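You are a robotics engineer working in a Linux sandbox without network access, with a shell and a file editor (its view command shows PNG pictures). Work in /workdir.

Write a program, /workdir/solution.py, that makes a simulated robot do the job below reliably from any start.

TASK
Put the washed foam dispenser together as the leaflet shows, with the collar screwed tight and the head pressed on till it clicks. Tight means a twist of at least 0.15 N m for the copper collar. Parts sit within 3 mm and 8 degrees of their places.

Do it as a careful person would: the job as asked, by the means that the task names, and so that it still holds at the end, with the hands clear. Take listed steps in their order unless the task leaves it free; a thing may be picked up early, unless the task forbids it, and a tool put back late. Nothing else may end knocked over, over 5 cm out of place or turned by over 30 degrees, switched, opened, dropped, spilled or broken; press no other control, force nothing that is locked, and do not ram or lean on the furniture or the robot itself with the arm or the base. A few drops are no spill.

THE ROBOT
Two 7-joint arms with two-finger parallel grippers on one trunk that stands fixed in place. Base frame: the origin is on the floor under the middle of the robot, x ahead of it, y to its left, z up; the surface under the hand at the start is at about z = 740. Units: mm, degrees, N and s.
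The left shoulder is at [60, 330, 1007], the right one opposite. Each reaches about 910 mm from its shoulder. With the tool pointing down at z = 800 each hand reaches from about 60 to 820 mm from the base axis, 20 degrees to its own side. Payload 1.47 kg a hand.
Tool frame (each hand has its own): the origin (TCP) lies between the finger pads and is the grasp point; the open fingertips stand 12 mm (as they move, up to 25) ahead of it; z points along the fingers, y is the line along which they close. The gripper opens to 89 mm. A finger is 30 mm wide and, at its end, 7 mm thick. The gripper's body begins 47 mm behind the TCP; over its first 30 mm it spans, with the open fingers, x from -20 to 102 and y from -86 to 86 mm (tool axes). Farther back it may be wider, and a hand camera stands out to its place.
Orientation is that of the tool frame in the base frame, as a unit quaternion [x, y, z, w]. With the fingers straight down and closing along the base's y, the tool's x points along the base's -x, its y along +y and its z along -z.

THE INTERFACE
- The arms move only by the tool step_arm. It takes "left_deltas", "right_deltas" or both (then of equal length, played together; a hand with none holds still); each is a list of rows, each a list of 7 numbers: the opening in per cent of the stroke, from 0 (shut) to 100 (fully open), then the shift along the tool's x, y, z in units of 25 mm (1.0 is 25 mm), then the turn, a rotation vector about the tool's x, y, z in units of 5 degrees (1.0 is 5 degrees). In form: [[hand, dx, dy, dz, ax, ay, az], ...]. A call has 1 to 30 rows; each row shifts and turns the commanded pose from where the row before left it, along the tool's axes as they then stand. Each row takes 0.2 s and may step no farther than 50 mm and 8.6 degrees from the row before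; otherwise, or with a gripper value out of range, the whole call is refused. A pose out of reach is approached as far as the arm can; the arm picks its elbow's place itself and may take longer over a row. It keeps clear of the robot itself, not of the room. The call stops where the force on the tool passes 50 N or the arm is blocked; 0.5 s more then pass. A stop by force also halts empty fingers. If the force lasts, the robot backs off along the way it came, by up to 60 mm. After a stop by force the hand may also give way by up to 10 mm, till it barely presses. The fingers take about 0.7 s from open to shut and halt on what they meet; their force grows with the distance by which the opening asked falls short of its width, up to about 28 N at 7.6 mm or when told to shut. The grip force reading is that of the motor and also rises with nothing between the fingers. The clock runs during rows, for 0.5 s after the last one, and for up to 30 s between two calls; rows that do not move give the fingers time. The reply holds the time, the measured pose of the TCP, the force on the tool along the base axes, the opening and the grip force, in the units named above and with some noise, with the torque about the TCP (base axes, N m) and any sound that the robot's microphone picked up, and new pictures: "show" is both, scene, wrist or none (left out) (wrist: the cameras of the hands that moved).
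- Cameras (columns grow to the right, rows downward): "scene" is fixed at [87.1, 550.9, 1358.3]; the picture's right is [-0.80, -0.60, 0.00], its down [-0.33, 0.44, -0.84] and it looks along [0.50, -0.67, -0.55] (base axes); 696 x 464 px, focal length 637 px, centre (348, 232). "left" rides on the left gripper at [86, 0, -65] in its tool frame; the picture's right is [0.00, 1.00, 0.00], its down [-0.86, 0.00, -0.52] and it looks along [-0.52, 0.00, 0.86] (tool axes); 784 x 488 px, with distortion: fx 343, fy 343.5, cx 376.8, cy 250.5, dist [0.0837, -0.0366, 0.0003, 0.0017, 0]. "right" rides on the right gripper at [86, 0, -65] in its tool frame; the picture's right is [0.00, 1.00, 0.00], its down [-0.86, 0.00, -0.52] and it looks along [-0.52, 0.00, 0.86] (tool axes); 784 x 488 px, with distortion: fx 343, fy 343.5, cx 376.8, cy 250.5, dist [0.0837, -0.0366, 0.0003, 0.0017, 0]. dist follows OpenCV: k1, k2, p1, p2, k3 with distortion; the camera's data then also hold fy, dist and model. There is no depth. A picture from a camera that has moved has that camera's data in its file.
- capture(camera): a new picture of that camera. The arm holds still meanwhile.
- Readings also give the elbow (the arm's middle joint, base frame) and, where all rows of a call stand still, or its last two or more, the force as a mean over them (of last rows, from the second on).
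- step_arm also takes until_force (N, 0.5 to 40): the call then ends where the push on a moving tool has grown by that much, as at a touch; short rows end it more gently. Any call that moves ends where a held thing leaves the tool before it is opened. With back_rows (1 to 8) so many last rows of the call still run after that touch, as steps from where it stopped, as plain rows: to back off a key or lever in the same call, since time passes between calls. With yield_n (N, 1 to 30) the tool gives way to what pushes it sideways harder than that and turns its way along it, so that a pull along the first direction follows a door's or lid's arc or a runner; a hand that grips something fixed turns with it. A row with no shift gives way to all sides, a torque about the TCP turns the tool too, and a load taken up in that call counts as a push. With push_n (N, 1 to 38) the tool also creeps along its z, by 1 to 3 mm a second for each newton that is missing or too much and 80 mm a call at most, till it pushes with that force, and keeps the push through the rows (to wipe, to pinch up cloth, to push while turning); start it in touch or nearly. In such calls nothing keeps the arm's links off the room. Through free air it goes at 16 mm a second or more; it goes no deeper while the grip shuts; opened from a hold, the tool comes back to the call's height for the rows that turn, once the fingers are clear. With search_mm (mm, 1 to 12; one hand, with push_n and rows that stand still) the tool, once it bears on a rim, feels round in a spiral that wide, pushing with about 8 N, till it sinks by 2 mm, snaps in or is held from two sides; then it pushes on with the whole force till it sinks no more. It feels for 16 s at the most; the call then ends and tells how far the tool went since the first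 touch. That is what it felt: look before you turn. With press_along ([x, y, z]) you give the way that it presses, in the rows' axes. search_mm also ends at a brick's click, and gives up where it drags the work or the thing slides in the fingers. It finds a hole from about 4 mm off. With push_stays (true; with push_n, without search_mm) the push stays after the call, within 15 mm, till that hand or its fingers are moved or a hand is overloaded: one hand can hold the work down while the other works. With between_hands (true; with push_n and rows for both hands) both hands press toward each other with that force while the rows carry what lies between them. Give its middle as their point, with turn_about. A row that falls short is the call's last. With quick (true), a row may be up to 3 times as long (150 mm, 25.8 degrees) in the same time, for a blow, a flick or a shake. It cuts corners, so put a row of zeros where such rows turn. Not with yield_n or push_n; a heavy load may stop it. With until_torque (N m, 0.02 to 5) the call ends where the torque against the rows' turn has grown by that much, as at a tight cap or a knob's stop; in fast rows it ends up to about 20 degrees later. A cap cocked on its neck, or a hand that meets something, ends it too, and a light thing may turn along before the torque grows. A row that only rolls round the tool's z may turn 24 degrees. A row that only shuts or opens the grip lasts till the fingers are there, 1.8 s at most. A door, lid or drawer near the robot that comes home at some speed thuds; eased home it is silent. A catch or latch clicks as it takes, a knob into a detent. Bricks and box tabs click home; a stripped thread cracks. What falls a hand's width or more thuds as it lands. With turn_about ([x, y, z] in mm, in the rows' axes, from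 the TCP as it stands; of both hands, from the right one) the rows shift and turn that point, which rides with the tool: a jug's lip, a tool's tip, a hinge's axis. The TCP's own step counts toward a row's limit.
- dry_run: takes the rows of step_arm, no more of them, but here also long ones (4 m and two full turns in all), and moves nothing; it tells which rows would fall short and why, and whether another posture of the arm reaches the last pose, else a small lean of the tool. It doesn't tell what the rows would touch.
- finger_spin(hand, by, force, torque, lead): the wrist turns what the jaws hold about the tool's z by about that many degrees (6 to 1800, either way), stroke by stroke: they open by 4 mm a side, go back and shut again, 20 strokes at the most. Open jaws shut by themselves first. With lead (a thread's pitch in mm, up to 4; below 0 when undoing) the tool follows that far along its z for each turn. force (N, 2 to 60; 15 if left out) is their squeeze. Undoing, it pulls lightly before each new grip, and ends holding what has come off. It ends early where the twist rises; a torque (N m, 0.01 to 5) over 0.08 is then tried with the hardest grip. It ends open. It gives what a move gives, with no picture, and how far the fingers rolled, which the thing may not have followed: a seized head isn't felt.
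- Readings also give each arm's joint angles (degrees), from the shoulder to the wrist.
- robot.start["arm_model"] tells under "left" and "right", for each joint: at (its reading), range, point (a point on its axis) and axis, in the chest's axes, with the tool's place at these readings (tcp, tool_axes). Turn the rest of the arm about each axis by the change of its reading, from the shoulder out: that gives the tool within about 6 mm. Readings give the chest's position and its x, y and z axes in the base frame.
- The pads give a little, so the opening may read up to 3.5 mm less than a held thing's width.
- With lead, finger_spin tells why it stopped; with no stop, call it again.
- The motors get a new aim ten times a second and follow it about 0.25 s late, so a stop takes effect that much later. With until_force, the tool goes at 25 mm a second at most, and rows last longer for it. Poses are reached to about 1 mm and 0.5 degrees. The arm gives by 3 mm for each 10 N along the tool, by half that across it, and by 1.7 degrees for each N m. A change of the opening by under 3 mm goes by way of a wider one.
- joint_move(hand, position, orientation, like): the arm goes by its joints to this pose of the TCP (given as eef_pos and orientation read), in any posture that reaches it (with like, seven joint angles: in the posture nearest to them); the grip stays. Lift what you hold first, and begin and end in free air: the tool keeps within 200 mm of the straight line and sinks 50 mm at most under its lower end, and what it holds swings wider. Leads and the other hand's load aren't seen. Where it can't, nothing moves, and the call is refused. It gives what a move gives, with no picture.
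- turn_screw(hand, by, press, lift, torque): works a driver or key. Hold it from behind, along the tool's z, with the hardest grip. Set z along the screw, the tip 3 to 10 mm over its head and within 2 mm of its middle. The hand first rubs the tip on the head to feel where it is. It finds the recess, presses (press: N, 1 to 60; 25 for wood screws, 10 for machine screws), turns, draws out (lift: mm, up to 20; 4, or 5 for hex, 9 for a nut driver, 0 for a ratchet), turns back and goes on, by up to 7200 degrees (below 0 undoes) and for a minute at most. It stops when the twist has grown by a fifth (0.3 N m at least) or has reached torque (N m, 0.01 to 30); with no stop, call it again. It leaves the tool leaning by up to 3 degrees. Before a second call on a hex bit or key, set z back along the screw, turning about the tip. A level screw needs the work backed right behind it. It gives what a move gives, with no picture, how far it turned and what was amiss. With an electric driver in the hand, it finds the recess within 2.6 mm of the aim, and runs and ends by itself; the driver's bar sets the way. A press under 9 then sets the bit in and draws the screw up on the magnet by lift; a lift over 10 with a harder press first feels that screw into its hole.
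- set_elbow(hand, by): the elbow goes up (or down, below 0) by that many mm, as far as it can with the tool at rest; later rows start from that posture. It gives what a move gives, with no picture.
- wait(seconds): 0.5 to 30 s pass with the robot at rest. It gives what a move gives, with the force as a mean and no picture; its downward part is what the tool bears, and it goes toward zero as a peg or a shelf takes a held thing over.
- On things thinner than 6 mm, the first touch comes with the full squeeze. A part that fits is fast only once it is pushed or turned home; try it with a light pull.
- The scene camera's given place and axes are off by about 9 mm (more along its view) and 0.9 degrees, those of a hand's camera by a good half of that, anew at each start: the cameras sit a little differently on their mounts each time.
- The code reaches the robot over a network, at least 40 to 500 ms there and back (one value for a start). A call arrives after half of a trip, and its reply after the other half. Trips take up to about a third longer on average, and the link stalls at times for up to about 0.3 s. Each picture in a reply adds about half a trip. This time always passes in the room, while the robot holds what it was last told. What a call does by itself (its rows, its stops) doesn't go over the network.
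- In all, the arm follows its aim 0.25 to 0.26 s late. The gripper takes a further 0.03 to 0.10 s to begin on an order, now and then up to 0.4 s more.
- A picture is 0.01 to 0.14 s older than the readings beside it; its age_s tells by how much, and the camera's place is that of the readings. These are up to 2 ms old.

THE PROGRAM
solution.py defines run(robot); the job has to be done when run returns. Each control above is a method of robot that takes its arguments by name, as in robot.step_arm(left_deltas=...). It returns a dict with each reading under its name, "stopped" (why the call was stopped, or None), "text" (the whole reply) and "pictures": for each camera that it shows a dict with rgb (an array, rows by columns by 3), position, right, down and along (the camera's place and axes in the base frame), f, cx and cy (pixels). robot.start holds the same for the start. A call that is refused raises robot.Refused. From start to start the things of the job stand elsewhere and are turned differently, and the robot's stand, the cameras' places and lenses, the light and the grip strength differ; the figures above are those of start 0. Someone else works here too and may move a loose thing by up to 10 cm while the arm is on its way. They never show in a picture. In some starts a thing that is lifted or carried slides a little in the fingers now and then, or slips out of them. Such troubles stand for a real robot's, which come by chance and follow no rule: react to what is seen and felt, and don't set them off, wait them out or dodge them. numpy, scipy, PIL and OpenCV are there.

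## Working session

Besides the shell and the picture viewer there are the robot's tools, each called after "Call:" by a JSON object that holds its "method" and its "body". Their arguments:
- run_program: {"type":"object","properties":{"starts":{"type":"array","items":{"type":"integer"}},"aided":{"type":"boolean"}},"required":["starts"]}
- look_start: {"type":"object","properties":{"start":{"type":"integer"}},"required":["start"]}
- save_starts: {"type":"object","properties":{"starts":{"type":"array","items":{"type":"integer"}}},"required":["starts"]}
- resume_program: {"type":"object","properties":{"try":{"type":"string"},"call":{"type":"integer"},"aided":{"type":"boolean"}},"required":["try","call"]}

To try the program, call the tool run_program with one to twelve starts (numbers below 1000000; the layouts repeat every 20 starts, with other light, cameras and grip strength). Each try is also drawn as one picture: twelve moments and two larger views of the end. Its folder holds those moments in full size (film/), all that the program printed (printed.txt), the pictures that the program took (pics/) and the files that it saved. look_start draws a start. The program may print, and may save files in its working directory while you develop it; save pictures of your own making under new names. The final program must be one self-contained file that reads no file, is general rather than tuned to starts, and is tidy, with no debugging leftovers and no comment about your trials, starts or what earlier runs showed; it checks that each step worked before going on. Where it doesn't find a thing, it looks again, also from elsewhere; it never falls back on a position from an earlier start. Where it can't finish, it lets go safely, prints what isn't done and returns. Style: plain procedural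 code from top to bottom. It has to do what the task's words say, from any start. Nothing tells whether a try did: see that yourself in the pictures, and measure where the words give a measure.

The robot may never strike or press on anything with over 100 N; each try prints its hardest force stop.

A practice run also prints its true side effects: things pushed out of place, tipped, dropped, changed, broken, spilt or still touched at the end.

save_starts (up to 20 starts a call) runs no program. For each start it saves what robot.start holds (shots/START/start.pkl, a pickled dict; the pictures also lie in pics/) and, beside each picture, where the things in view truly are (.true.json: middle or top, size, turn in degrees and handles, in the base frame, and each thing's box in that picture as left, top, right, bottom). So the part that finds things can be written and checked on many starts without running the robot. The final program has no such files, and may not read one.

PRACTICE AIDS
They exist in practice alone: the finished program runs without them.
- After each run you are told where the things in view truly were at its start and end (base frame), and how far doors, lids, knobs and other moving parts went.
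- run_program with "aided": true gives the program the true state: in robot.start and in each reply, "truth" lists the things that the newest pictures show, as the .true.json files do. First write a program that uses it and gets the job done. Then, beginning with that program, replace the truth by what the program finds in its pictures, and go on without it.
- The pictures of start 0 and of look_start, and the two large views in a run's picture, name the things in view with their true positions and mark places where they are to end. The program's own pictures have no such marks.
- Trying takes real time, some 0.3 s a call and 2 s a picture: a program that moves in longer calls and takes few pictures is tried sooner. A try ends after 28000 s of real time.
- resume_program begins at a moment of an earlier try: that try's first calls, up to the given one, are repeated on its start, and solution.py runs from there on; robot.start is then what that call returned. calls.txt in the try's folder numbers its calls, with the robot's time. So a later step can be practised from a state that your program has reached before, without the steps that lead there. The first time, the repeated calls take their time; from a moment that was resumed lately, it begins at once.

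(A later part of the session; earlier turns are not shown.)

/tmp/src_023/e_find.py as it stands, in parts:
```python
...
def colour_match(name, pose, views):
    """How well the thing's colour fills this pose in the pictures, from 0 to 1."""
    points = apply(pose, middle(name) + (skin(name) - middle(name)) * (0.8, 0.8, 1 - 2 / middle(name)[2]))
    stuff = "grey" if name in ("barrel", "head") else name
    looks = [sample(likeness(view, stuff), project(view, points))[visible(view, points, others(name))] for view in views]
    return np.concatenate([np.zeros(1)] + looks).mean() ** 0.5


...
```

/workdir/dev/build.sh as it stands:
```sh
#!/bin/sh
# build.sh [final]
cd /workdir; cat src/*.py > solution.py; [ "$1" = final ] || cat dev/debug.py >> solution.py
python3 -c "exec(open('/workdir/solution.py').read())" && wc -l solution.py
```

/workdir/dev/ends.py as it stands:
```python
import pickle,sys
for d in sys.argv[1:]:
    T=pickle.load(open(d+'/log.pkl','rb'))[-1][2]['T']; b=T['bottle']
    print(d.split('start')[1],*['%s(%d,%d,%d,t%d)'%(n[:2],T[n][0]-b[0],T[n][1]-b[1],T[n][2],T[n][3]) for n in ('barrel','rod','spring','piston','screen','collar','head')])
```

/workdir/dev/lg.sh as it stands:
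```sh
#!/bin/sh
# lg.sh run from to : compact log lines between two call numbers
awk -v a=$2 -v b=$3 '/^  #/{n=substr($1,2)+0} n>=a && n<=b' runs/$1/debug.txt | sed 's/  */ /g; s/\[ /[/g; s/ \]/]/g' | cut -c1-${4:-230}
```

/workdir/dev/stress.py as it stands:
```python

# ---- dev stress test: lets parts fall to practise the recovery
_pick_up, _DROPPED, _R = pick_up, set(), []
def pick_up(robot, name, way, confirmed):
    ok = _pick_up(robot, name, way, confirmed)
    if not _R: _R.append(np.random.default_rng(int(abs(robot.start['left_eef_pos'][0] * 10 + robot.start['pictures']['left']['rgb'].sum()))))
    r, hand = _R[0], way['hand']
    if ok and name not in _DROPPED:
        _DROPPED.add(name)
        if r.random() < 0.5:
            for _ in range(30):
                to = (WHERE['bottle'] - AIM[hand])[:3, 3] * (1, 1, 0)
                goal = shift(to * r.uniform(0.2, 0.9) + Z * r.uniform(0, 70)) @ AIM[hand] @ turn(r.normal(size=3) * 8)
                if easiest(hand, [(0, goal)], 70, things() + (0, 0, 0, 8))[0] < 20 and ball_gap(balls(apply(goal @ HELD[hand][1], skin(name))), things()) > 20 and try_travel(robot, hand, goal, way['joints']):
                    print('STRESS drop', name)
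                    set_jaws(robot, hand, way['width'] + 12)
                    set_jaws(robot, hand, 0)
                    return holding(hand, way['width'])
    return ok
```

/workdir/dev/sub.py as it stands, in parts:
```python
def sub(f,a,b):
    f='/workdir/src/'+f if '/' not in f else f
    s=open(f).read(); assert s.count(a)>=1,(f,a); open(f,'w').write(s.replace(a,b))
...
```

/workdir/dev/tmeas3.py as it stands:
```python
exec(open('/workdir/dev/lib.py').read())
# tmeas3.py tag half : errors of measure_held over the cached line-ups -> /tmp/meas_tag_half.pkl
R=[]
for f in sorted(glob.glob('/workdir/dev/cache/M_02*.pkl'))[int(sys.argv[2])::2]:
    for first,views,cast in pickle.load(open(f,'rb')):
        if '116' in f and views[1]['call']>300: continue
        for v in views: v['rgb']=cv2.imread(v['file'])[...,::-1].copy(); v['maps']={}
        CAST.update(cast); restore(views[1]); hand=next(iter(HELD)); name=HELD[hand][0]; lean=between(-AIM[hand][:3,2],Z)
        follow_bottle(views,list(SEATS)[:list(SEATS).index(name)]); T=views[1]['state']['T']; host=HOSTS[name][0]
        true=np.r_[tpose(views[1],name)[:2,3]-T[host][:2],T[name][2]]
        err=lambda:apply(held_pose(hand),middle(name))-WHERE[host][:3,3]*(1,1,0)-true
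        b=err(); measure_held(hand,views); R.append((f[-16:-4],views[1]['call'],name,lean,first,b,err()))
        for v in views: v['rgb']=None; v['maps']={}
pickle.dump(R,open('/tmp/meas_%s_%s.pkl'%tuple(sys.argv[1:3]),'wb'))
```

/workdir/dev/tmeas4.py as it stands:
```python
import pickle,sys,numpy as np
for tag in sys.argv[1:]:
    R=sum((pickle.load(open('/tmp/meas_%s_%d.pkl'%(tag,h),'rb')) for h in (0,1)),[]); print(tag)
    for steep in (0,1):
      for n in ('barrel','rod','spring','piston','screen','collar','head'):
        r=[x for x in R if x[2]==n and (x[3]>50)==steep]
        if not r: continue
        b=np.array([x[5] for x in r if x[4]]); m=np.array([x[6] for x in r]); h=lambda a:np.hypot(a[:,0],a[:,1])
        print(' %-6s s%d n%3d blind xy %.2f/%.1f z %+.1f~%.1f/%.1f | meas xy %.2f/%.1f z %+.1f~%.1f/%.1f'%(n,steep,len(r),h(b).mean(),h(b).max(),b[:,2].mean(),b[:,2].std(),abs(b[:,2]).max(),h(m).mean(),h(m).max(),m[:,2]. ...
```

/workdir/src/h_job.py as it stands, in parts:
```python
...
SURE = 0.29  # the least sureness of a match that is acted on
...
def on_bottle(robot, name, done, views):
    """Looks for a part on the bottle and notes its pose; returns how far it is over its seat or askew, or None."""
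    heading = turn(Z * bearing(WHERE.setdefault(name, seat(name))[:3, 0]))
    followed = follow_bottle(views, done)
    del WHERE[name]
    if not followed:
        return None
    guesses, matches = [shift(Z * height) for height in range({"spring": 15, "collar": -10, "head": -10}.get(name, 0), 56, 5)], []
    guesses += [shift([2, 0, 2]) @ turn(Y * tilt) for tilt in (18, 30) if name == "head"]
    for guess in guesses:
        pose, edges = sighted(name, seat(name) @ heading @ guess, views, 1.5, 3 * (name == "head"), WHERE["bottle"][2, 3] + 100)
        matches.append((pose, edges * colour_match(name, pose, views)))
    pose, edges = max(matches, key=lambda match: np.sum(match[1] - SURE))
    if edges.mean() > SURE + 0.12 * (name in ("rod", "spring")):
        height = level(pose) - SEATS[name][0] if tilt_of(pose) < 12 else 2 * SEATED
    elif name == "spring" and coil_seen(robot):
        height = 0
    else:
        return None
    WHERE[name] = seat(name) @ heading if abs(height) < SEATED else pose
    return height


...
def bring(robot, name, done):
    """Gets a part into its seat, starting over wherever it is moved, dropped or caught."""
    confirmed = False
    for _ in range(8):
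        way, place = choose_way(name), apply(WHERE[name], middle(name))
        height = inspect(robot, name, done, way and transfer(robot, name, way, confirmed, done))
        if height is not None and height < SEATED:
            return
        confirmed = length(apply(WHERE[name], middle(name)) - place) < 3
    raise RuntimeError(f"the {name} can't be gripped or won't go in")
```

View /workdir/v/a.png

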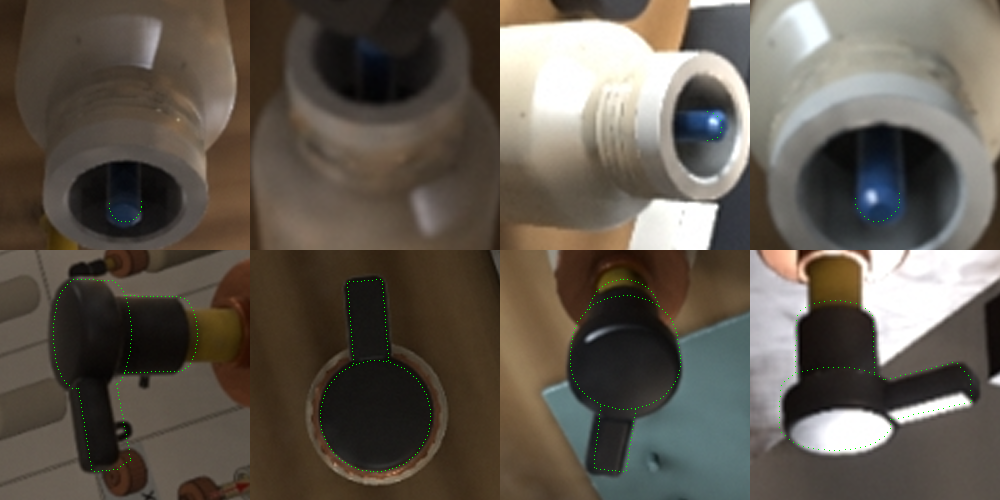

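```bash
cd /workdir; cat > /tmp/ed.py <<'E'
exec(open('/workdir/dev/sub.py').read())
f='/workdir/src/h_job.py'
sub(f,'''        matches.append((pose, edges * colour_match(name, pose, views)))
    pose, edges = max(matches, key=lambda match: np.sum(match[1] - SURE))
''','''        edges *= colour_match(name, pose, views)
        matches.append((np.sum(edges - SURE) * (1 if guess[2, 3] else 1.4), pose, edges))
    _, pose, edges = max(matches, key=lambda match: match[0])
''')
E
python3 /tmp/ed.py; dev/lg.sh 024_start112 143 172 170 | grep -v -E "pic . *$|FIND |survey|FOLLOW" | sed 's/ it found no way.*//; s/ F .*T [-0-9. ]* w/ w/'
```

```text
 #143 t340 swing_between<carry l [460.6 173.2 977.4] w 12.5 | spring(443,161,956,90,-55)
 #144 t343 swing_between<carry l [373.1 289.5 1087.7] w 12.5 | spring(363,308,1066,1)
 #145 t345 swing_between<carry l [392.9 255.2 937.1] w 12.5 | spring(382,273,916,0)
 #146 pic l spring(382,274,916,0)
REFUSED joint_move [283.2 -26.8 1040.1]
 #147 t350 swing_between<swing_between r [391.5 -172. 1053.5] w 88.6 | spring(382,274,917,0)
REFUSED joint_move [283.2 -26.8 1040.1]
 #148 t351 swing_between<swing_between r [341.6 -60.4 1035.6] w 88.6 | spring(382,273,917,0)
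REFUSED joint_move [283.2 -26.8 1040.1]
REFUSED joint_move [283.2 -26.8 1040.1]
REFUSED joint_move [311.1 -34.7 1033.2]
 #149 t352 swing_between<swing_between r [326.4 -44.7 1033.1] w 88.6 
REFUSED joint_move [311.1 -34.7 1033.2]
REFUSED joint_move [283.2 -26.8 1040.1]
REFUSED joint_move [303.4 -30.4 1033.9]
 #150 t354 swing_between<swing_between r [314.9 -35.7 1033.] w 88.6 
REFUSED joint_move [303.4 -30.4 1033.9]
 #151 t356 swing_between<look_at r [314.9 -35.7 1103.4] w 88.6 
REFUSED joint_move [283.2 -26.8 1040.1]
 #152 t358 swing_between<swing_between r [291.5 -16.1 1066.] w 88.6 
REFUSED joint_move [283.2 -26.8 1040.1]
REFUSED joint_move [285.5 -18.4 1051.2]
 #153 t364 swing_between<look_at r [167.7 53.5 1017.] w 88.6 
 #154 t365 swing_between<look_at r [249.8 127.1 976.9] w 88.6 
 #155 pic r spring(382,274,917,0)
MEASURE_HELD (left) -> None <[39.9 -0.6 21.1] z[-57.3 0. -0.]> at <[382.6 273.5 898.1] z[0. 0. 57.3]>
 #156 t368 insert<transfer l [391.5 255.9 925.7] w 12.5 | spring(381,274,904,0)
MEASURE_HELD (left) -> None <[40.8 -0.3 20.2] z[-57.3 0. -0.]> at <[381.6 273.5 885.1] z[0. 0. 57.3]>
 #159 t370 insert<transfer l [391.6 256.4 926.8] w 12.5 | spring(381,275,905,0)
 #160 t374 lift<lower l [391.9 256.5 890.8] w 12.5 | spring(381,275,869,0)
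LOWER (left 12.40) -> True 
INSERT (left 12.40) -> True 
 #161 t376 set_jaws<let_go l [391.9 256.5 890.5] w 22.4 | spring(381,275,840,0)
 #162 t377 lift<let_go l [390.9 255.9 935.4] w 22.4 
 #163 t379 set_jaws<let_go l [390.9 255.9 935.4] w 58.6 
 #166 t381 swing_between<park r [168.4 52.3 1016.4] w 88.6 
 #167 t384 swing_between<swing_between r [379.8 -321.4 1021.6] w 88.6 
 #168 t386 swing_between<swing_between r [239.5 -520.1 1060.5] w 88.6 
 #169 t392 swing_between<look_at l [271. 258.4 1048.8] w 58.6 
 #170 t394 swing_between<look_at l [391.1 258.2 958.9] w 58.6 
 #171 t395 set_jaws<look_at l [390.9 258.2 958.9] w 88.6 
COIL_SEEN () -> True 
ON_BOTTLE (spring) -> 0 
PLAN (piston None) -> {cost:0.00 hand:left grasp:<[-0. 0. 54.] z[-0. 0. -57.3]> width:16 gape:34} 
```

```bash
cd /workdir; for r in 110 111 112 115 116 117; do echo -n "$r: "; awk '/^STRESS/{s=1;printf " DROP %s",$3} /^PLAN/&&s{sub(/ grasp.*width/," w"); sub(/gape.*/,""); printf " [%s]", $0} /^INSERT.*True/{s=0}' runs/024_start$r/debug.txt | sed 's/PLAN ([a-z]* //g; s/) -> {cost//g; s/hand://g; s/  */ /g' | cut -c1-600; echo; done; sed -n 1,12p dev/mock.py | cut -c1-200
```

```text
110:  DROP rod [None:10.88 left w:8 ] DROP spring [None:inf} ] [None:inf} ] [[ 440. -140. 0.]:inf} ] [[ 440. -140. 0.]:10.10 right w:12.40 ] [None:1.20 left w:12.40 ] DROP piston [None:5.03 left w:16 ] [None:8.05 right w:16 ] [None:5.77 right w:16 ]

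111:  DROP rod [None:9.92 left w:8 ] DROP spring [None:inf} ] [None:7.84 left w:12.40 ] DROP screen [None:0.68 right w:10.50 ] DROP head [None:inf} ] [[440. 240. 0.]:10.96 left w:21.80 ] [None:2.76 left w:21.80 ]

112:  DROP rod [None:12.56 left w:8 ] DROP spring [None:7.91 left w:12.40 ] DROP piston [None:9.80 left w:16 ] DROP head [None:inf} ] [[480. 160. 0.]:15.60 left w:21.80 ] [None:2.83 left w:21.80 ]

115:  DROP screen [None:8.53 left w:10.50 ] DROP head [None:inf} ] [[460. -60. 5.]:10.45 left w:21.80 ] [None:2.43 left w:21.80 ]

116:  DROP rod [None:inf} ] [[540. 100. 0.]:13.34 left w:11.60 ] [None:10.51 left w:8 ] DROP spring [None:inf} ] [None:inf} ] [[560. 100. 0.]:14.81 left w:36.00 ] [None:7.16 left w:12.40 ] DROP piston [None:inf} ] [[500. 240. 0.]:10.31 left w:26 ] [None:6.11 left w:16 ] [None:0.00 left w:16 ] [None:0.14 left w:16 ] [None:0.00 left w:16 ] [None:0.00 left w:16 ] [None:0.00 left w:16 ]

117:  DROP barrel [None:5.82 left w:38.40 ] DROP rod [None:9.99 left w:8 ] DROP spring [None:14.00 left w:12.40 ] DROP screen [None:7.15 left w:10.50 ] DROP collar [None:inf} ] [[440. 160. 0.]:10.70 left w:47.30 ] [None:2.06 left w:47.30 ] DROP head [None:inf} ] [[520. 60. 0.]:11.23 right w:21.80 ] [None:2.53 right w:21.80 ]

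# kinematic mock of the robot: runs the whole job with perfect vision, to test planning and routing
exec(open('/workdir/dev/lib.py').read())
import traceback
PIC=json.load(open('/workdir/start0/pics/000_left.json')); PIC['rgb']=np.zeros((488,784,3),np.uint8)
class Mock:
    class Refused(Exception): pass
    def __init__(s,start):
        s.q={h:np.array(start[h+'_joint angles']) for h in HANDS}; s.T={h:skeleton(h,s.q[h])[0] for h in HANDS}; s.w={h:88.7 for h in HANDS}; s.n=0; s.turn=0; s.warn=[]; s.width=0
    def rep(s,**k):
        r=dict(stopped=None,text='heard: snap',time_s=0)
        for h in HANDS: r.update({h+'_eef_pos':s.T[h][:3,3],h+'_orientation':Rotation.from_matrix(s.T[h][:3,:3]).as_quat(),h+'_gripper_width':s.w[h],h+'_joint angles':s.q[h],h+'_torque':[0,0,.3*(s.tur
        r.update(k); return r
```

```bash
cd /workdir; (dev/lg.sh 024_start110 247 256 200; dev/lg.sh 024_start110 273 281 200;  dev/lg.sh 024_start110 298 310 200) | grep -v -E "pic . *$|FIND .(sc|co|he)|survey|FOLLOW|park" | sed 's/ it found no way.*//; s/ T [-0-9. ]* w/ w/'
```

```text
FIND (piston None) -> (<[595.9 57.4 753.7] z[-45.1 35.3 -0.6]> 0.71) 
PLAN (piston None) -> {cost:5.03 hand:left grasp:<[-21.5 0.4 44.] z[57.3 -1. -0.]> width:16 gape:34} 
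 #249 t671 swing_between<pick_up l [561.2 85.6 899.5] F [0.6 -0.2 0.2] w 88.6 
 #250 t673 swing_between<pick_up l [561.3 84.3 829.6] F [-0.5 -0.2 0.1] w 88.6 
SLID (piston) -> (<[595.9 57.3 753.7] z[-45.1 35.3 -0.6]> 0.66) 
 #252 t676 set_jaws<pick_up l [561.4 84.4 829.6] F [0. 0.6 0.6] w 34.0 
 #253 t680 pick_up<pick_up l [561.3 85.2 774.9] F [-0.1 0.1 -0.2] w 34.0 
 #254 t681 set_jaws<pick_up l [561.3 85.3 775.] F [0.9 -0.1 0.1] w 15.8 | piston(578,72,753,90,-127)
 #255 t684 lift<pick_up l [560.8 84.8 835.9] F [0.6 -1. -0.3] w 0.0 stopped in row 8 (left hand): the held thing left the tool | piston(550,32,756,98,74)
PICK_UP (piston False) -> False 
FIND (piston None) -> (<[572.4 26.3 759.8] z[-54.7 14.8 -8.8]> 0.71) 
PLAN (piston None) -> {cost:8.05 hand:right grasp:<[-23. -0.3 44.] z[57.3 0.8 -0.]> width:16 gape:34} 
 #274 t738 swing_between<pick_up r [527.5 38.5 830.4] F [0. 0.3 -0.1] w 89.0 
SLID (piston) -> (<[572. 25.8 759.8] z[-54.7 14.8 -8.8]> 0.59) 
 #276 t740 set_jaws<pick_up r [527.1 38.5 830.6] F [0.1 0. 0.] w 34.5 
 #277 t744 pick_up<pick_up r [527.1 38.2 775.3] F [0.6 -0.1 -0.3] w 34.5 
 #278 t746 set_jaws<pick_up r [527. 38.2 775.3] F [1. 0.2 0.1] w 15.7 | piston(550,32,757,98,74)
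 #279 t749 lift<pick_up r [525.8 38.1 835.] F [0.3 -0.5 0.6] w 0.0 | piston(528,34,756,98,77)
PICK_UP (piston False) -> False 
 #280 t750 swing_between<swing_between r [525.9 38.3 835.2] F [-1.3 0.1 0.6] w 0.0 stopped (right hand): the held thing left the tool 
 #281 t752 swing_between<swing_between r [569.5 -183.8 929.6] F [0.3 0.6 0.7] w 0.0 
FIND (piston None) -> (<[550.3 29.2 759.4] z[-55.2 12.5 -8.8]> 0.70) 
PLAN (piston None) -> {cost:5.77 hand:right grasp:<[-21.2 0.4 43.1] z[40.5 -0.7 -40.5]> width:16 gape:34} 
 #302 t805 swing_between<pick_up r [505.2 39.5 828.3] F [-0.2 0.4 0.2] w 88.9 
SLID (piston) -> (<[549.7 28.9 759.4] z[-55.2 12.5 -8.8]> 0.68) 
 #304 t808 set_jaws<pick_up r [505.7 38.8 828.6] F [-0.2 -0.5 -0.2] w 33.6 
 #305 t812 pick_up<pick_up r [505.6 38.6 774.7] F [0. -0.4 0.2] w 33.6 
 #306 t814 set_jaws<pick_up r [505.6 38.6 774.8] F [-0.1 -0.5 -0.3] w 15.5 | piston(528,34,757,98,77)
 #307 t816 lift<pick_up r [505.3 39. 834.4] F [0.1 0.7 0.2] w 15.5 | piston(527,34,816,98,77)
PICK_UP (piston False) -> True 
 #308 t821 swing_between<carry r [539.9 257.7 1093.8] F [-0.4 0.3 -0.7] w 15.5 | piston(540,279,1074,1)
 #309 t823 swing_between<carry r [554.1 294.7 944.1] F [0.6 -0.6 -0.3] w 15.5 | piston(554,316,925,1)
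```

```bash
cd /workdir; sed -i 's/    for _ in range(8):\n        way, place/X/' src/h_job.py; python3 - <<'E'
exec(open('/workdir/dev/sub.py').read())
sub('/workdir/src/h_job.py','''    for _ in range(8):
        way, place''','''    for _ in range(10):
        way, place''')
E
tail -22 dev/mock.py | cut -c1-220; export OMP_NUM_THREADS=1 OPENBLAS_NUM_THREADS=1; (timeout 500 python3 dev/mock.py 0 > /tmp/k0.txt 2>&1 & timeout 500 python3 dev/mock.py 1 > /tmp/k1.txt 2>&1; wait); cat /tmp/k[01].txt | cut -c1-160 | tail -40
```

```text
def route(*a):
    r=_route(*a)
    if not r:
        OUT.append('noroute:'+sys._getframe(2).f_code.co_name+'/'+sys._getframe(3).f_code.co_name+'/'+sys._getframe(4).f_code.co_name)
        if not os.path.exists('/tmp/route%d.pkl'%k): pickle.dump((a,dict(READ=dict(READ),WHERE=dict(WHERE),HELD=dict(HELD),MOUNT=dict(MOUNT),AIM=dict(AIM),JAWS=dict(JAWS))),open('/tmp/route%d.pkl'%k,'wb'))
    return r
for k in map(int,sys.argv[1:]):
    W0=layout(k); WHERE.clear(); HELD.clear(); OUT=[]; t=time.time()
    if k>=20:
        g=np.random.default_rng(k)
        for n in ('bottle','spring','piston','screen','collar','head'):
            WHERE.update(W0)
            for _ in range(50):
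                p=shift(np.r_[unit(g.normal(size=2))*g.uniform(40,100),0])@W0[n]
                if k>=40 and n!='bottle': p=shift(p[:3,3]*(1,1,0))@resting(n,*RESTS[n][g.integers(len(RESTS[n]))],g.uniform(0,360))
                e=(abs(apply(inverse(W0['mat']),p[:3,3])[:2])-(80,130)).max(); p=shift(Z*(740+5*(e<0)-apply(p,np.concatenate(PIECES[n]))[:,2].min()))@p
                if abs(e)>32 and cdist(apply(p,skin(n)[::5])[:,:2],things(n,'mat')[:,:2]).min()>12 and p[0,3]>250: W0[n]=p; break
        WHERE.clear()
    R=Mock(pickle.load(open('/workdir/shots/%d/start.pkl'%(k%20),'rb'))); R.start=R.rep(pictures={h:R.capture(h)['pictures'][h] for h in HANDS})
    try: run(R)
    except Exception as e: OUT.append('FAIL %r %s'%(e,[(f.name,f.lineno) for f in traceback.extract_tb(e.__traceback__)][2:]))
    _print(k,*OUT,'jm',R.n,'t',round(time.time()-t),*sorted(set(R.warn)),flush=True)
0 ba3r55 ro0l0 sp1r0 pi0l0 sc0r0 co0l0 [l 3.3] he0r0 ok jm 69 t 35 near5:stroke/<genexpr>
1 ba2l-55 ro0l0 sp2l0 pi0l0 sc0l0 co0l0 [l 4.1] he0l0 ok jm 81 t 33 near5:stroke/<genexpr>
```

```bash
cd /workdir; export OMP_NUM_THREADS=1 OPENBLAS_NUM_THREADS=1; (timeout 560 python3 dev/mock.py 2 4 6 8 10 12 14 16 18 40 42 44 > /tmp/k0.txt 2>&1 & timeout 560 python3 dev/mock.py 3 5 7 9 11 13 15 17 19 41 43 45 > /tmp/k1.txt 2>&1; wait); cat /tmp/k[01].txt | sed 's/near[0-9]*:stroke.<genexpr>//' | cut -c1-200 | tail -40
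```

```text
2 ba3r-45 ro1l-20 sp1r0 pi0r0 sc0r0 co0r0 [l 3.9] he0l-20 ok jm 70 t 42 
4 ba3r-35 ro1l-20 sp2l-20 pi0l0 sc0l0 co0l0 [l 3.7] he0r-20 ok jm 70 t 39 
6 ba3r-55 ro0r0 sp1l0 pi0r0 sc0r0 co0r0 [l 3.4] he1r20 ok jm 70 t 39 
8 ba3r-45 ro1l-20 sp2l0 pi0l0 sc1l-20 co0l-20 [l 4.2] he0r-20 ok jm 80 t 41 
10 ba3l55 ro1l-20 sp2l0 pi0l-20 sc0l0 co0l-20 [l 4.1] he0l0 ok jm 84 t 39 
12 ba2l-45 ro1l-20 sp1l0 pi0l0 sc0l0 co0l0 [l 4.6] he0l0 ok jm 79 t 37 
14 ba3r-35 ro1l-20 sp1l0 pi0l-20 sc0l0 co0l0 [l 4.5] he0l0 ok jm 85 t 36 
16 ba3r-45 ro1r-20 sp1r0 pi0l0 sc0l0 co0l0 [r 3.8] he0l0 ok jm 75 t 38 
18 ba3r55 ro1l-20 sp2l0 pi0l0 sc0l0 co0l0 [l 3.8] he1l-20 ok jm 79 t 35 
40 ba3r-45 ro0l0 sp1r0 pi0l0 sc6r-90 co9l145 co2l-45 [l 3.8] he12r145 he3l45 ok jm 102 t 75 
42 ba3r-45 ro0l0 sp7l90 pi0l-20 sc0l0 co10r145 co3r-55 [l 4.5] he4l-45 ok jm 99 t 67 
44 ba3r-45 ro1l-20 sp1r0 pi0l0 sc7l-35 co9l-90 [l 3.7] he5r-90 ok jm 70 t 49 
3 ba3r-45 ro1l-20 sp1r0 pi0r0 sc1r-20 co0l0 [l 3.7] he0r-20 ok jm 71 t 41 
5 ba3l-45 ro1l-20 sp1l0 pi0l0 sc8r-90 co0l0 [l 4.6] he0l-20 ok jm 79 t 38 
7 ba3r-55 ro1r-20 sp2r20 pi0l0 sc0l0 co0l-20 [l 4.4] he1l-20 ok jm 75 t 40 
9 ba2l-55 ro1l-20 sp2l0 pi0l0 sc1l-20 co0l-20 [l 4.7] he6l-90 ok jm 84 t 48 
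11 ba3r-45 ro1l-20 sp1l0 pi0r-20 sc1r-20 co0r-20 [l 3.8] he0l0 ok jm 69 t 34 
13 ba3r-45 ro1l-20 sp2r-20 pi0l0 sc1r20 co0l-20 [l 4.2] he0l0 ok jm 77 t 44 
15 ba2l-55 ro1l-20 sp1l0 pi0l0 sc8l-90 co0l0 [l 5.1] he1r20 ok jm 83 t 39 
17 ba3l-45 ro1l-20 sp1r0 pi0r0 sc1l0 co0l-20 [l 6.6] he0r0 ok jm 77 t 37 
19 ba3r-45 ro0l0 sp1l0 pi0l-20 sc0l0 co0l-20 [l 3.9] he0l0 ok jm 77 t 31 
41 ba2l-55 ro0l0 sp8l-90 pi10l145 pi6l-45 sc7l90 co0r0 [l 4.5] he11r145 he3r-45 ok jm 118 t 83 
43 ba3r-45 ro1r-20 sp8r-90 pi6r-90 sc1r-20 co11r145 co3r-55 [l 4.0] he12r145 he3r-45 ok jm 103 t 93 
```

```bash
cd /workdir; grep -h "PLAN (head" runs/021_start1{09,29,49}/debug.txt | cut -c1-140; dev/build.sh; cat dev/stress.py >> solution.py; rm -rf /tmp/src_025; cp -r src /tmp/src_025; df -h /workdir | tail -1
```

```text
PLAN (head None) -> {cost:7.18 hand:left grasp:<[-6.3 22.1  5. ] z[ 15.8 -55.1  -0. ]> width:21.80 gape:39.80} 
PLAN (head None) -> {cost:7.04 hand:left grasp:<[-6.5 20.5  5. ] z[ 17.2 -54.6  -0. ]> width:21.80 gape:39.80} 
PLAN (head None) -> {cost:7.31 hand:left grasp:<[-6.7 22.   5. ] z[ 16.8 -54.8  -0. ]> width:21.80 gape:39.80} 
1741 solution.py
/dev/vda        252G  5.2G   76G   7% /
```

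Call:
{"method": "run_program", "body": {"starts": [120,121,122,123,124,125,126,169], "aided": true}}

```text
start 120: the program ran to its end; ended at 642 s after 209 calls; force stops 0; side effects: none; picture: runs/025_start120/film.png
truly, at the start (base frame, mm): stoneware dispenser middle [564.0, 68.0, 802.0], turned 21.0 degrees; pump barrel middle [514.0, -147.0, 764.0], turned 90.0 degrees; valve rod middle [434.0, -73.0, 778.0], turned -90.0 degrees; pump spring middle [415.0, 54.0, 758.0], turned -1.0 degrees; pump piston middle [446.0, -107.0, 768.0], turned -2.0 degrees; foam screen middle [404.0, 109.0, 751.0], turned -174.0 degrees; copper collar middle [372.0, -204.0, 759.0], turned 50.0 degrees; foamer head middle [599.0, -224.0, 757.0], turned 54.0 degrees; small silicone mat middle [469.0, -178.0, 753.0], turned -90.0 degrees
truly, at the end (base frame, mm): stoneware dispenser middle [564.0, 68.0, 802.0], turned 21.0 degrees; pump barrel middle [602.0, 44.0, 752.0], turned -9.0 degrees; valve rod middle [434.0, -73.0, 778.0], turned -90.0 degrees; pump spring middle [415.0, 54.0, 758.0], turned -1.0 degrees; pump piston middle [446.0, -107.0, 768.0], turned -2.0 degrees; foam screen middle [404.0, 109.0, 751.0], turned -174.0 degrees; copper collar middle [372.0, -204.0, 759.0], turned 50.0 degrees; foamer head middle [599.0, -224.0, 757.0], turned 54.0 degrees
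  #209 t642 swing_between<park r [ 240.1 -520.1 1060.2] F [-1.8  0.  -0.1] T -0.02 0.0 w 88.8
END 641.5 cpu 238 MB 492

start 121: the program ran to its end; ended at 760 s after 375 calls; force stops 0; side effects: none; picture: runs/025_start121/film.png
truly, at the start (base frame, mm): stoneware dispenser middle [442.0, 207.0, 802.0], turned 70.0 degrees; pump barrel middle [473.0, 13.0, 764.0], turned 90.0 degrees; valve rod middle [393.0, 87.0, 778.0], turned -90.0 degrees; pump spring middle [503.0, 274.0, 758.0], turned -11.0 degrees; pump piston middle [577.0, 0.0, 763.0], turned 29.0 degrees; foam screen middle [353.0, -67.0, 756.0], turned 23.0 degrees; copper collar middle [588.0, -103.0, 756.0], turned 31.0 degrees; foamer head middle [394.0, -210.0, 757.0], turned -34.0 degrees; small silicone mat middle [428.0, -18.0, 753.0], turned -90.0 degrees; foam dispenser leaflet middle [704.0, 265.0, 873.0], turned -102.0 degrees
truly, at the end (base frame, mm): stoneware dispenser middle [440.0, 209.0, 802.0], turned 69.0 degrees; pump piston middle [439.0, 209.0, 881.0], turned 77.0 degrees; copper collar middle [440.0, 209.0, 867.0], turned -13.0 degrees; foamer head middle [436.0, 198.0, 912.0], turned 75.0 degrees
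  #375 t759 swing_between<park l [ 239.7  520.  1060.5] F [-0.6 -0.8 -0.6] T 0.0 -0.02 w 88.1
END 759.4 cpu 136 MB 358

start 122: the program ran to its end; ended at 1193 s after 545 calls; force stops 0; side effects: none; picture: runs/025_start122/film.png
truly, at the start (base frame, mm): stoneware dispenser middle [466.0, 134.0, 802.0], turned -154.0 degrees; pump barrel middle [442.0, -41.0, 764.0], turned 90.0 degrees; valve rod middle [363.0, 34.0, 778.0], turned -91.0 degrees; pump spring middle [402.0, -1.0, 763.0], turned -172.0 degrees; pump piston middle [348.0, 204.0, 763.0], turned 23.0 degrees; foam screen middle [501.0, -77.0, 751.0], turned -106.0 degrees; copper collar middle [301.0, 108.0, 756.0], turned -101.0 degrees; foamer head middle [272.0, -15.0, 757.0], turned -69.0 degrees; small silicone mat middle [397.0, -72.0, 753.0], turned -91.0 degrees; foam dispenser leaflet middle [668.0, 72.0, 873.0], turned -104.0 degrees
truly, at the end (base frame, mm): stoneware dispenser middle [466.0, 134.0, 802.0], turned -155.0 degrees; pump piston middle [466.0, 134.0, 881.0], turned -99.0 degrees; copper collar middle [466.0, 134.0, 867.0], turned 44.0 degrees; foamer head middle [455.0, 134.0, 911.0], turned -1.0 degrees
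  #544 t1193 swing_between<swing_between r [ 240.5 -519.8 1059.9] F [0.  0.9 0.3] T 0.0 0.0 w 88.8
END 1192.8 cpu 274 MB 501

start 123: the program ran to its end; ended at 1119 s after 522 calls; force stops 0; side effects: none; picture: runs/025_start123/film.png
truly, at the start (base frame, mm): stoneware dispenser middle [493.0, 94.0, 802.0], turned 126.0 degrees; pump barrel middle [435.0, -89.0, 764.0], turned 90.0 degrees; valve rod middle [355.0, -15.0, 778.0], turned -90.0 degrees; pump spring middle [365.0, 204.0, 758.0], turned -7.0 degrees; pump piston middle [349.0, 157.0, 763.0], turned -62.0 degrees; foam screen middle [353.0, -328.0, 751.0], turned 151.0 degrees; copper collar middle [307.0, -151.0, 761.0], turned 180.0 degrees; foamer head middle [457.0, -307.0, 757.0], turned 24.0 degrees; small silicone mat middle [390.0, -120.0, 753.0], turned -90.0 degrees
truly, at the end (base frame, mm): stoneware dispenser middle [494.0, 94.0, 802.0], turned 125.0 degrees; pump piston middle [495.0, 93.0, 881.0], turned -169.0 degrees; copper collar middle [494.0, 94.0, 867.0], turned -60.0 degrees; foamer head middle [505.0, 96.0, 912.0], turned -165.0 degrees
  #521 t1119 swing_between<swing_between r [ 239.9 -519.5 1060.4] F [-0.2 -1.  -0.3] T -0.01 -0.02 w 88.4
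END 1119.4 cpu 247 MB 484

start 124: the program ran to its end; ended at 900 s after 395 calls; force stops 0; side effects: none; picture: runs/025_start124/film.png
truly, at the start (base frame, mm): stoneware dispenser middle [576.0, 154.0, 802.0], turned 80.0 degrees; pump barrel middle [545.0, -87.0, 764.0], turned 91.0 degrees; valve rod middle [464.0, -14.0, 778.0], turned -89.0 degrees; pump spring middle [635.0, -63.0, 758.0], turned -45.0 degrees; pump piston middle [379.0, -121.0, 763.0], turned 157.0 degrees; foam screen middle [388.0, 15.0, 751.0], turned 105.0 degrees; copper collar middle [361.0, -214.0, 756.0], turned -15.0 degrees; foamer head middle [456.0, -304.0, 757.0], turned 41.0 degrees; small silicone mat middle [501.0, -119.0, 753.0], turned -89.0 degrees; foam dispenser leaflet middle [757.0, 90.0, 873.0], turned -90.0 degrees
truly, at the end (base frame, mm): stoneware dispenser middle [576.0, 154.0, 802.0], turned 80.0 degrees; pump piston middle [575.0, 154.0, 881.0], turned 101.0 degrees; copper collar middle [576.0, 154.0, 867.0], turned -169.0 degrees; foamer head middle [567.0, 146.0, 911.0], turned 43.0 degrees
  #395 t900 swing_between<park l [ 239.7  519.9 1060. ] F [0.1 0.4 0.6] T -0.01 0.01 w 88.7
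END 899.5 cpu 147 MB 337

start 125: the program ran to its end; ended at 1146 s after 416 calls; force stops 0; side effects: none; picture: runs/025_start125/film.png
truly, at the start (base frame, mm): stoneware dispenser middle [485.0, 259.0, 802.0], turned 164.0 degrees; pump barrel middle [419.0, 13.0, 764.0], turned 92.0 degrees; valve rod middle [337.0, 85.0, 778.0], turned -88.0 degrees; pump spring middle [493.0, 98.0, 758.0], turned -83.0 degrees; pump piston middle [520.0, -118.0, 763.0], turned -105.0 degrees; foam screen middle [435.0, 124.0, 745.0], turned 13.0 degrees; copper collar middle [406.0, -170.0, 759.0], turned 104.0 degrees; foamer head middle [347.0, 191.0, 757.0], turned 166.0 degrees; small silicone mat middle [375.0, -19.0, 753.0], turned -88.0 degrees; foam dispenser leaflet middle [669.0, 248.0, 873.0], turned -91.0 degrees
truly, at the end (base frame, mm): stoneware dispenser middle [485.0, 259.0, 802.0], turned 164.0 degrees; pump barrel middle [485.0, 259.0, 814.0], turned -75.0 degrees; pump piston middle [485.0, 259.0, 881.0], turned -135.0 degrees; foam screen middle [434.0, 255.0, 745.0], turned 16.0 degrees; copper collar middle [406.0, -170.0, 759.0], turned 104.0 degrees; foamer head middle [347.0, 191.0, 757.0], turned 166.0 degrees
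  #416 t1145 swing_between<park r [ 240.2 -520.1 1060. ] F [-0.3  0.  -0.1] T -0.01 0.05 w 88.6
END 1145.3 cpu 373 MB 475

start 126: the program ran to its end; ended at 1053 s after 481 calls; force stops 0; side effects: fo head is still touched; picture: runs/025_start126/film.png
truly, at the start (base frame, mm): stoneware dispenser middle [414.0, 168.0, 802.0], turned -83.0 degrees; pump barrel middle [493.0, -43.0, 764.0], turned 97.0 degrees; valve rod middle [405.0, 21.0, 778.0], turned -83.0 degrees; pump spring middle [537.0, 161.0, 758.0], turned 63.0 degrees; pump piston middle [533.0, 46.0, 766.0], turned 96.0 degrees; foam screen middle [612.0, -173.0, 751.0], turned 47.0 degrees; copper collar middle [484.0, -165.0, 761.0], turned -95.0 degrees; foamer head middle [375.0, 91.0, 757.0], turned -177.0 degrees; small silicone mat middle [452.0, -79.0, 753.0], turned -83.0 degrees
truly, at the end (base frame, mm): stoneware dispenser middle [414.0, 168.0, 802.0], turned -83.0 degrees; pump piston middle [415.0, 168.0, 881.0], turned 30.0 degrees; foam screen middle [415.0, 168.0, 902.0], turned 51.0 degrees; copper collar middle [414.0, 168.0, 867.0], turned -175.0 degrees; foamer head middle [104.0, -70.0, 152.0], turned 67.0 degrees
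  #481 t1053 swing_between<park r [ 239.6 -520.2 1060.2] F [ 0.  -0.3  0.7] T 0.01 0.03 w 88.8
END 1052.6 cpu 196 MB 418

start 169: the program ran to its end; ended at 1157 s after 442 calls; force stops 0; side effects: none; picture: runs/025_start169/film.png
truly, at the start (base frame, mm): stoneware dispenser middle [508.0, 378.0, 802.0], turned -30.0 degrees; pump barrel middle [535.0, 61.0, 764.0], turned 90.0 degrees; valve rod middle [455.0, 135.0, 778.0], turned -90.0 degrees; pump spring middle [411.0, 88.0, 763.0], turned -56.0 degrees; pump piston middle [601.0, 42.0, 763.0], turned 64.0 degrees; foam screen middle [538.0, -179.0, 751.0], turned 90.0 degrees; copper collar middle [395.0, 142.0, 760.0], turned 3.0 degrees; foamer head middle [381.0, 11.0, 752.0], turned 51.0 degrees; small silicone mat middle [490.0, 30.0, 753.0], turned -90.0 degrees; foam dispenser leaflet middle [747.0, 129.0, 873.0], turned -86.0 degrees
truly, at the end (base frame, mm): stoneware dispenser middle [509.0, 377.0, 802.0], turned -31.0 degrees; pump piston middle [509.0, 377.0, 881.0], turned 164.0 degrees; copper collar middle [509.0, 377.0, 867.0], turned 132.0 degrees; foamer head middle [517.0, 369.0, 912.0], turned 138.0 degrees
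  #442 t1157 swing_between<park l [ 240.4  520.  1059.7] F [ 0.6  0.  -0.5] T 0.0 0.01 w 88.5
END 1156.6 cpu 212 MB 452
```

```bash
cd /workdir; python3 dev/story.py runs/025_*; python3 dev/ends.py runs/025_*; cat runs/025_*/debug.txt | grep -c STRESS
```

```text
120 |ba Not done: barrel, rod, spring, piston, screen, collar, head 
121 |ba thud |ba =-0.3 |ro =0.12 |sp =0 |pi |pi =-0.2 |sc =0.38 |co thud |co =0.14 11t t! T! T! =-8.8 |he s =-1.3 snap DONE
122 SLIP#24 |ba-MISS#24 |ba thud |ba down#80 |ba =-0.2 |ro |ro down#167 |ro =0.27 |sp thud |sp =0 |pi =-0.5 |sc thud |sc REF =0.29 |co thud |co =0.40 11t t! T! T! =-8.8 |he-MISS#490 |he s =-0.7 snap DONE
123 |ba-MISS#26 |ba |ba =0.12 |ro thud |ro down#138 |ro =0.22 |sp thud |sp REF =0 |pi =-1.2 |sc |sc =-0.1 |co |co =-0.1 11t t! T! T! =-9.0 |he |he s =-1.2 snap DONE
124 |ba =-0.1 |ro =0.20 |sp |sp =0 |pi |pi =-1.0 |sc =-0.2 |co =0.03 11t t! T! T! =-9.2 |he |he s =8 |he =0.52 snap DONE
125 |ba |ba =-0.1 |ro thud |ro down#116 |ro =-0.1 |sp =0 |pi =-1.1 |sc thud Not done: screen, collar, head (the screen can't be gripped 
126 |ba =0.42 |ro thud |ro =0.46 |sp =0 |pi thud |pi =0.15 |sc thud |sc down#214 |sc-MISS#246 |sc =-1.0 |co =0.23 11t t! T! T! =-8.7 |he thud =None#423 Not done: head (can't find the head).
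169 |ba thud |ba =0.43 |ro thud |ro =0.28 |sp thud |sp =0 |pi =-0.5 |sc =0.40 |co |co down#274 |co s s s =0.34 11t t! T! T! =-8.7 |he =1.35 snap DONE
120 ba(38,-24,752,t81) ro(-130,-141,778,t0) sp(-149,-14,758,t0) pi(-118,-175,768,t0) sc(-160,41,751,t0) co(-192,-272,759,t7) he(35,-292,757,t0)
121 ba(0,0,814,t0) ro(0,0,845,t0) sp(-1,0,840,t0) pi(-1,0,881,t0) sc(-1,0,902,t3) co(0,0,867,t0) he(-4,-11,912,t1)
122 ba(1,0,814,t0) ro(0,0,845,t0) sp(0,0,840,t180) pi(0,0,881,t0) sc(0,0,902,t176) co(0,0,867,t0) he(-11,0,911,t0)
123 ba(1,-1,814,t0) ro(1,0,845,t0) sp(0,-1,840,t180) pi(1,-1,881,t0) sc(0,0,902,t4) co(0,0,867,t0) he(11,2,912,t1)
124 ba(-1,0,814,t0) ro(-1,0,845,t1) sp(-1,0,840,t179) pi(-1,0,881,t1) sc(-1,0,902,t5) co(0,0,867,t0) he(-9,-8,911,t2)
125 ba(0,0,814,t0) ro(0,1,845,t0) sp(0,0,840,t180) pi(0,0,881,t0) sc(-51,-4,745,t90) co(-79,-429,759,t7) he(-138,-68,757,t0)
126 ba(1,0,814,t0) ro(0,0,845,t0) sp(1,0,840,t0) pi(1,0,881,t0) sc(1,0,902,t4) co(0,0,867,t0) he(-310,-238,152,t79)
169 ba(0,0,814,t0) ro(0,0,845,t0) sp(-1,0,840,t0) pi(0,0,881,t0) sc(0,0,902,t4) co(0,0,867,t0) he(8,-8,912,t1)
29
```

```bash
cd /workdir; for r in 121 122 124; do n=$(grep -n "PICK_UP (head.*True" runs/025_start$r/debug.txt | cut -d: -f1 | sed -n "$([ $r = 124 ] && echo 2 || echo 1)p"); tail -n +$n runs/025_start$r/debug.txt | sed 's/  */ /g; s/\[ /[/g; s/ \]/]/g' | grep -E "MEASURE|lower|LOWER|set_jaws<let_go.*w 4|ON_BOT|press_head<click.*(FORCE|snap)" | sed 's/ T [-0-9. ]* w/ w/; s/ rod([^)]*)//; s/ spring([^)]*)//; s/-> None <.*> at/at/' | cut -c1-230 | head -12; echo; done
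```

```text
MEASURE_HELD (left) at <[438.8 210.2 935.1] z[-0. 0. 57.3]>
MEASURE_HELD (left) at <[438.6 208.7 921.6] z[-0. 0. 57.3]>
 #357 t706 lift<lower l [440.9 208.6 946.3] F [-1. 0.2 -0.3] w 31.7 stopped in row 13 (left hand): FORCE | piston(440,209,882,1) screen(441,209,902,5) head(438,198,918,0,75)
 #358 t724 lower<insert l [440.4 210.2 944.] F [-0.2 -0.6 3.3] w 31.7 the left tool went since the first touch: [-0.8, 1.6, -1.4] | barrel(440,209,814,0) piston(440,210,881,2) screen(441,210,902,4) head(437,200,916,0,74)
 #359 t725 lift<lower l [440.9 210.1 943.8] F [-1. -0.9 5.7] w 31.7 | bottle(440,209,803,0,69) piston(441,210,881,2) head(438,199,916,0,75)
LOWER (left 30.50) -> True 
 #360 t727 set_jaws<let_go l [440.7 210.1 944.] F [0.2 -0.2 -0.5] w 44.6 | bottle(440,209,802,0,69) piston(439,209,881,0) screen(439,209,902,3) head(436,198,916,2,75)
ON_BOTTLE (head) -> -1.37 
 #372 t751 press_head<click_head l [440.4 208.8 953.9] F [0.2 -0.6 1.] w 12.1 heard: snap stopped in row 15 (left hand): FORCE | piston(439,208,881,1) screen(439,208,902,3) head(436,198,912,1,75)

MEASURE_HELD (left) at <[466.9 135.3 935.7] z[0. 0. 57.3]>
MEASURE_HELD (left) at <[464.9 134.8 921.8] z[0. 0. 57.3]>
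 #525 t1140 lift<lower l [474.8 134.6 944.1] F [-0.4 0.8 -1.2] w 31.8 stopped in row 13 (left hand): FORCE | piston(467,134,882,1) screen(467,134,902,174,-134) head(456,134,918,0,-1)
 #526 t1158 lower<insert l [474.9 135.7 942.4] F [-1.5 0.3 3.6] w 31.8 the left tool went since the first touch: [0.1, 1.4, -1.2] | bottle(466,134,803,0,-155) barrel(467,135,814,0) piston(467,135,881,1) screen(467,135,902,177,-135
 #527 t1159 lift<lower l [475.1 135.9 942.2] F [-0.9 -1. 5.8] w 31.8 | bottle(467,134,803,0,-155) screen(468,135,902,177,-134) head(457,135,916,0,-1)
LOWER (left 30.50) -> True 
 #528 t1161 set_jaws<let_go l [474.8 135.7 942.3] F [-0.1 0.4 -0.4] w 44.5 | bottle(466,134,802,0,-155) barrel(467,134,814,0) piston(466,134,881,0) screen(466,134,902,176,-134) collar(466,134,867,0,44) head(454,134,916,1,-1)
ON_BOTTLE (head) -> -0.76 
 #539 t1181 press_head<click_head r [466.9 135.6 953.9] F [0. 0.1 1.7] w 11.3 heard: snap stopped in row 16 (right hand): FORCE | head(455,135,912,0,-1)

MEASURE_HELD (left) at <[576. 154.2 934.5] z[-0. 0. 57.3]>
MEASURE_HELD (left) at <[574.2 155.5 920.2] z[-0. 0. 57.3]>
 #352 t796 lift<lower l [587.7 169.4 909.4] F [-0.3 -0.1 1.6] w 22.8 stopped in row 12 (left hand): FORCE | bottle(576,154,802,0,80) piston(576,154,881,1) screen(576,154,902,6) collar(576,154,867,0,-169) head(586,146,923,4,143)
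 #353 t813 lower<insert l [586.7 168.9 908.9] F [-1.4 0.7 2.5] w 22.8 the left tool went since the first touch: [-0.9, -0.5, -0.3] | bottle(576,154,803,0,80) barrel(575,154,814,0) piston(575,153,881,1) screen(575,153,901,5) head(5
 #354 t814 lift<lower l [587.4 168.9 908.9] F [0. 1.2 1.2] w 22.8 stopped in row 3 (left hand): FORCE | piston(576,153,881,1) screen(576,153,902,5) head(586,145,923,4,143)
LOWER (left 21.80) -> True 
 #355 t816 set_jaws<let_go l [587.4 168.9 908.8] F [0.3 -0.6 0.5] w 43.4 | bottle(576,154,802,0,80) piston(576,154,882,5) screen(577,152,902,5) head(591,141,913,30,149)
ON_BOTTLE (head) -> 8 
MEASURE_HELD (left) at <[579.3 152.7 936.] z[-5.3 1.6 57.]>
MEASURE_HELD (left) at <[575.3 153.3 919.2] z[-1.5 3.9 57.1]>
 #379 t862 lift<lower l [586.1 155.5 943.9] F [0.2 -0.1 3.4] w 31.7 | head(568,146,918,6,42)
LOWER (left 30.50) -> True 
```

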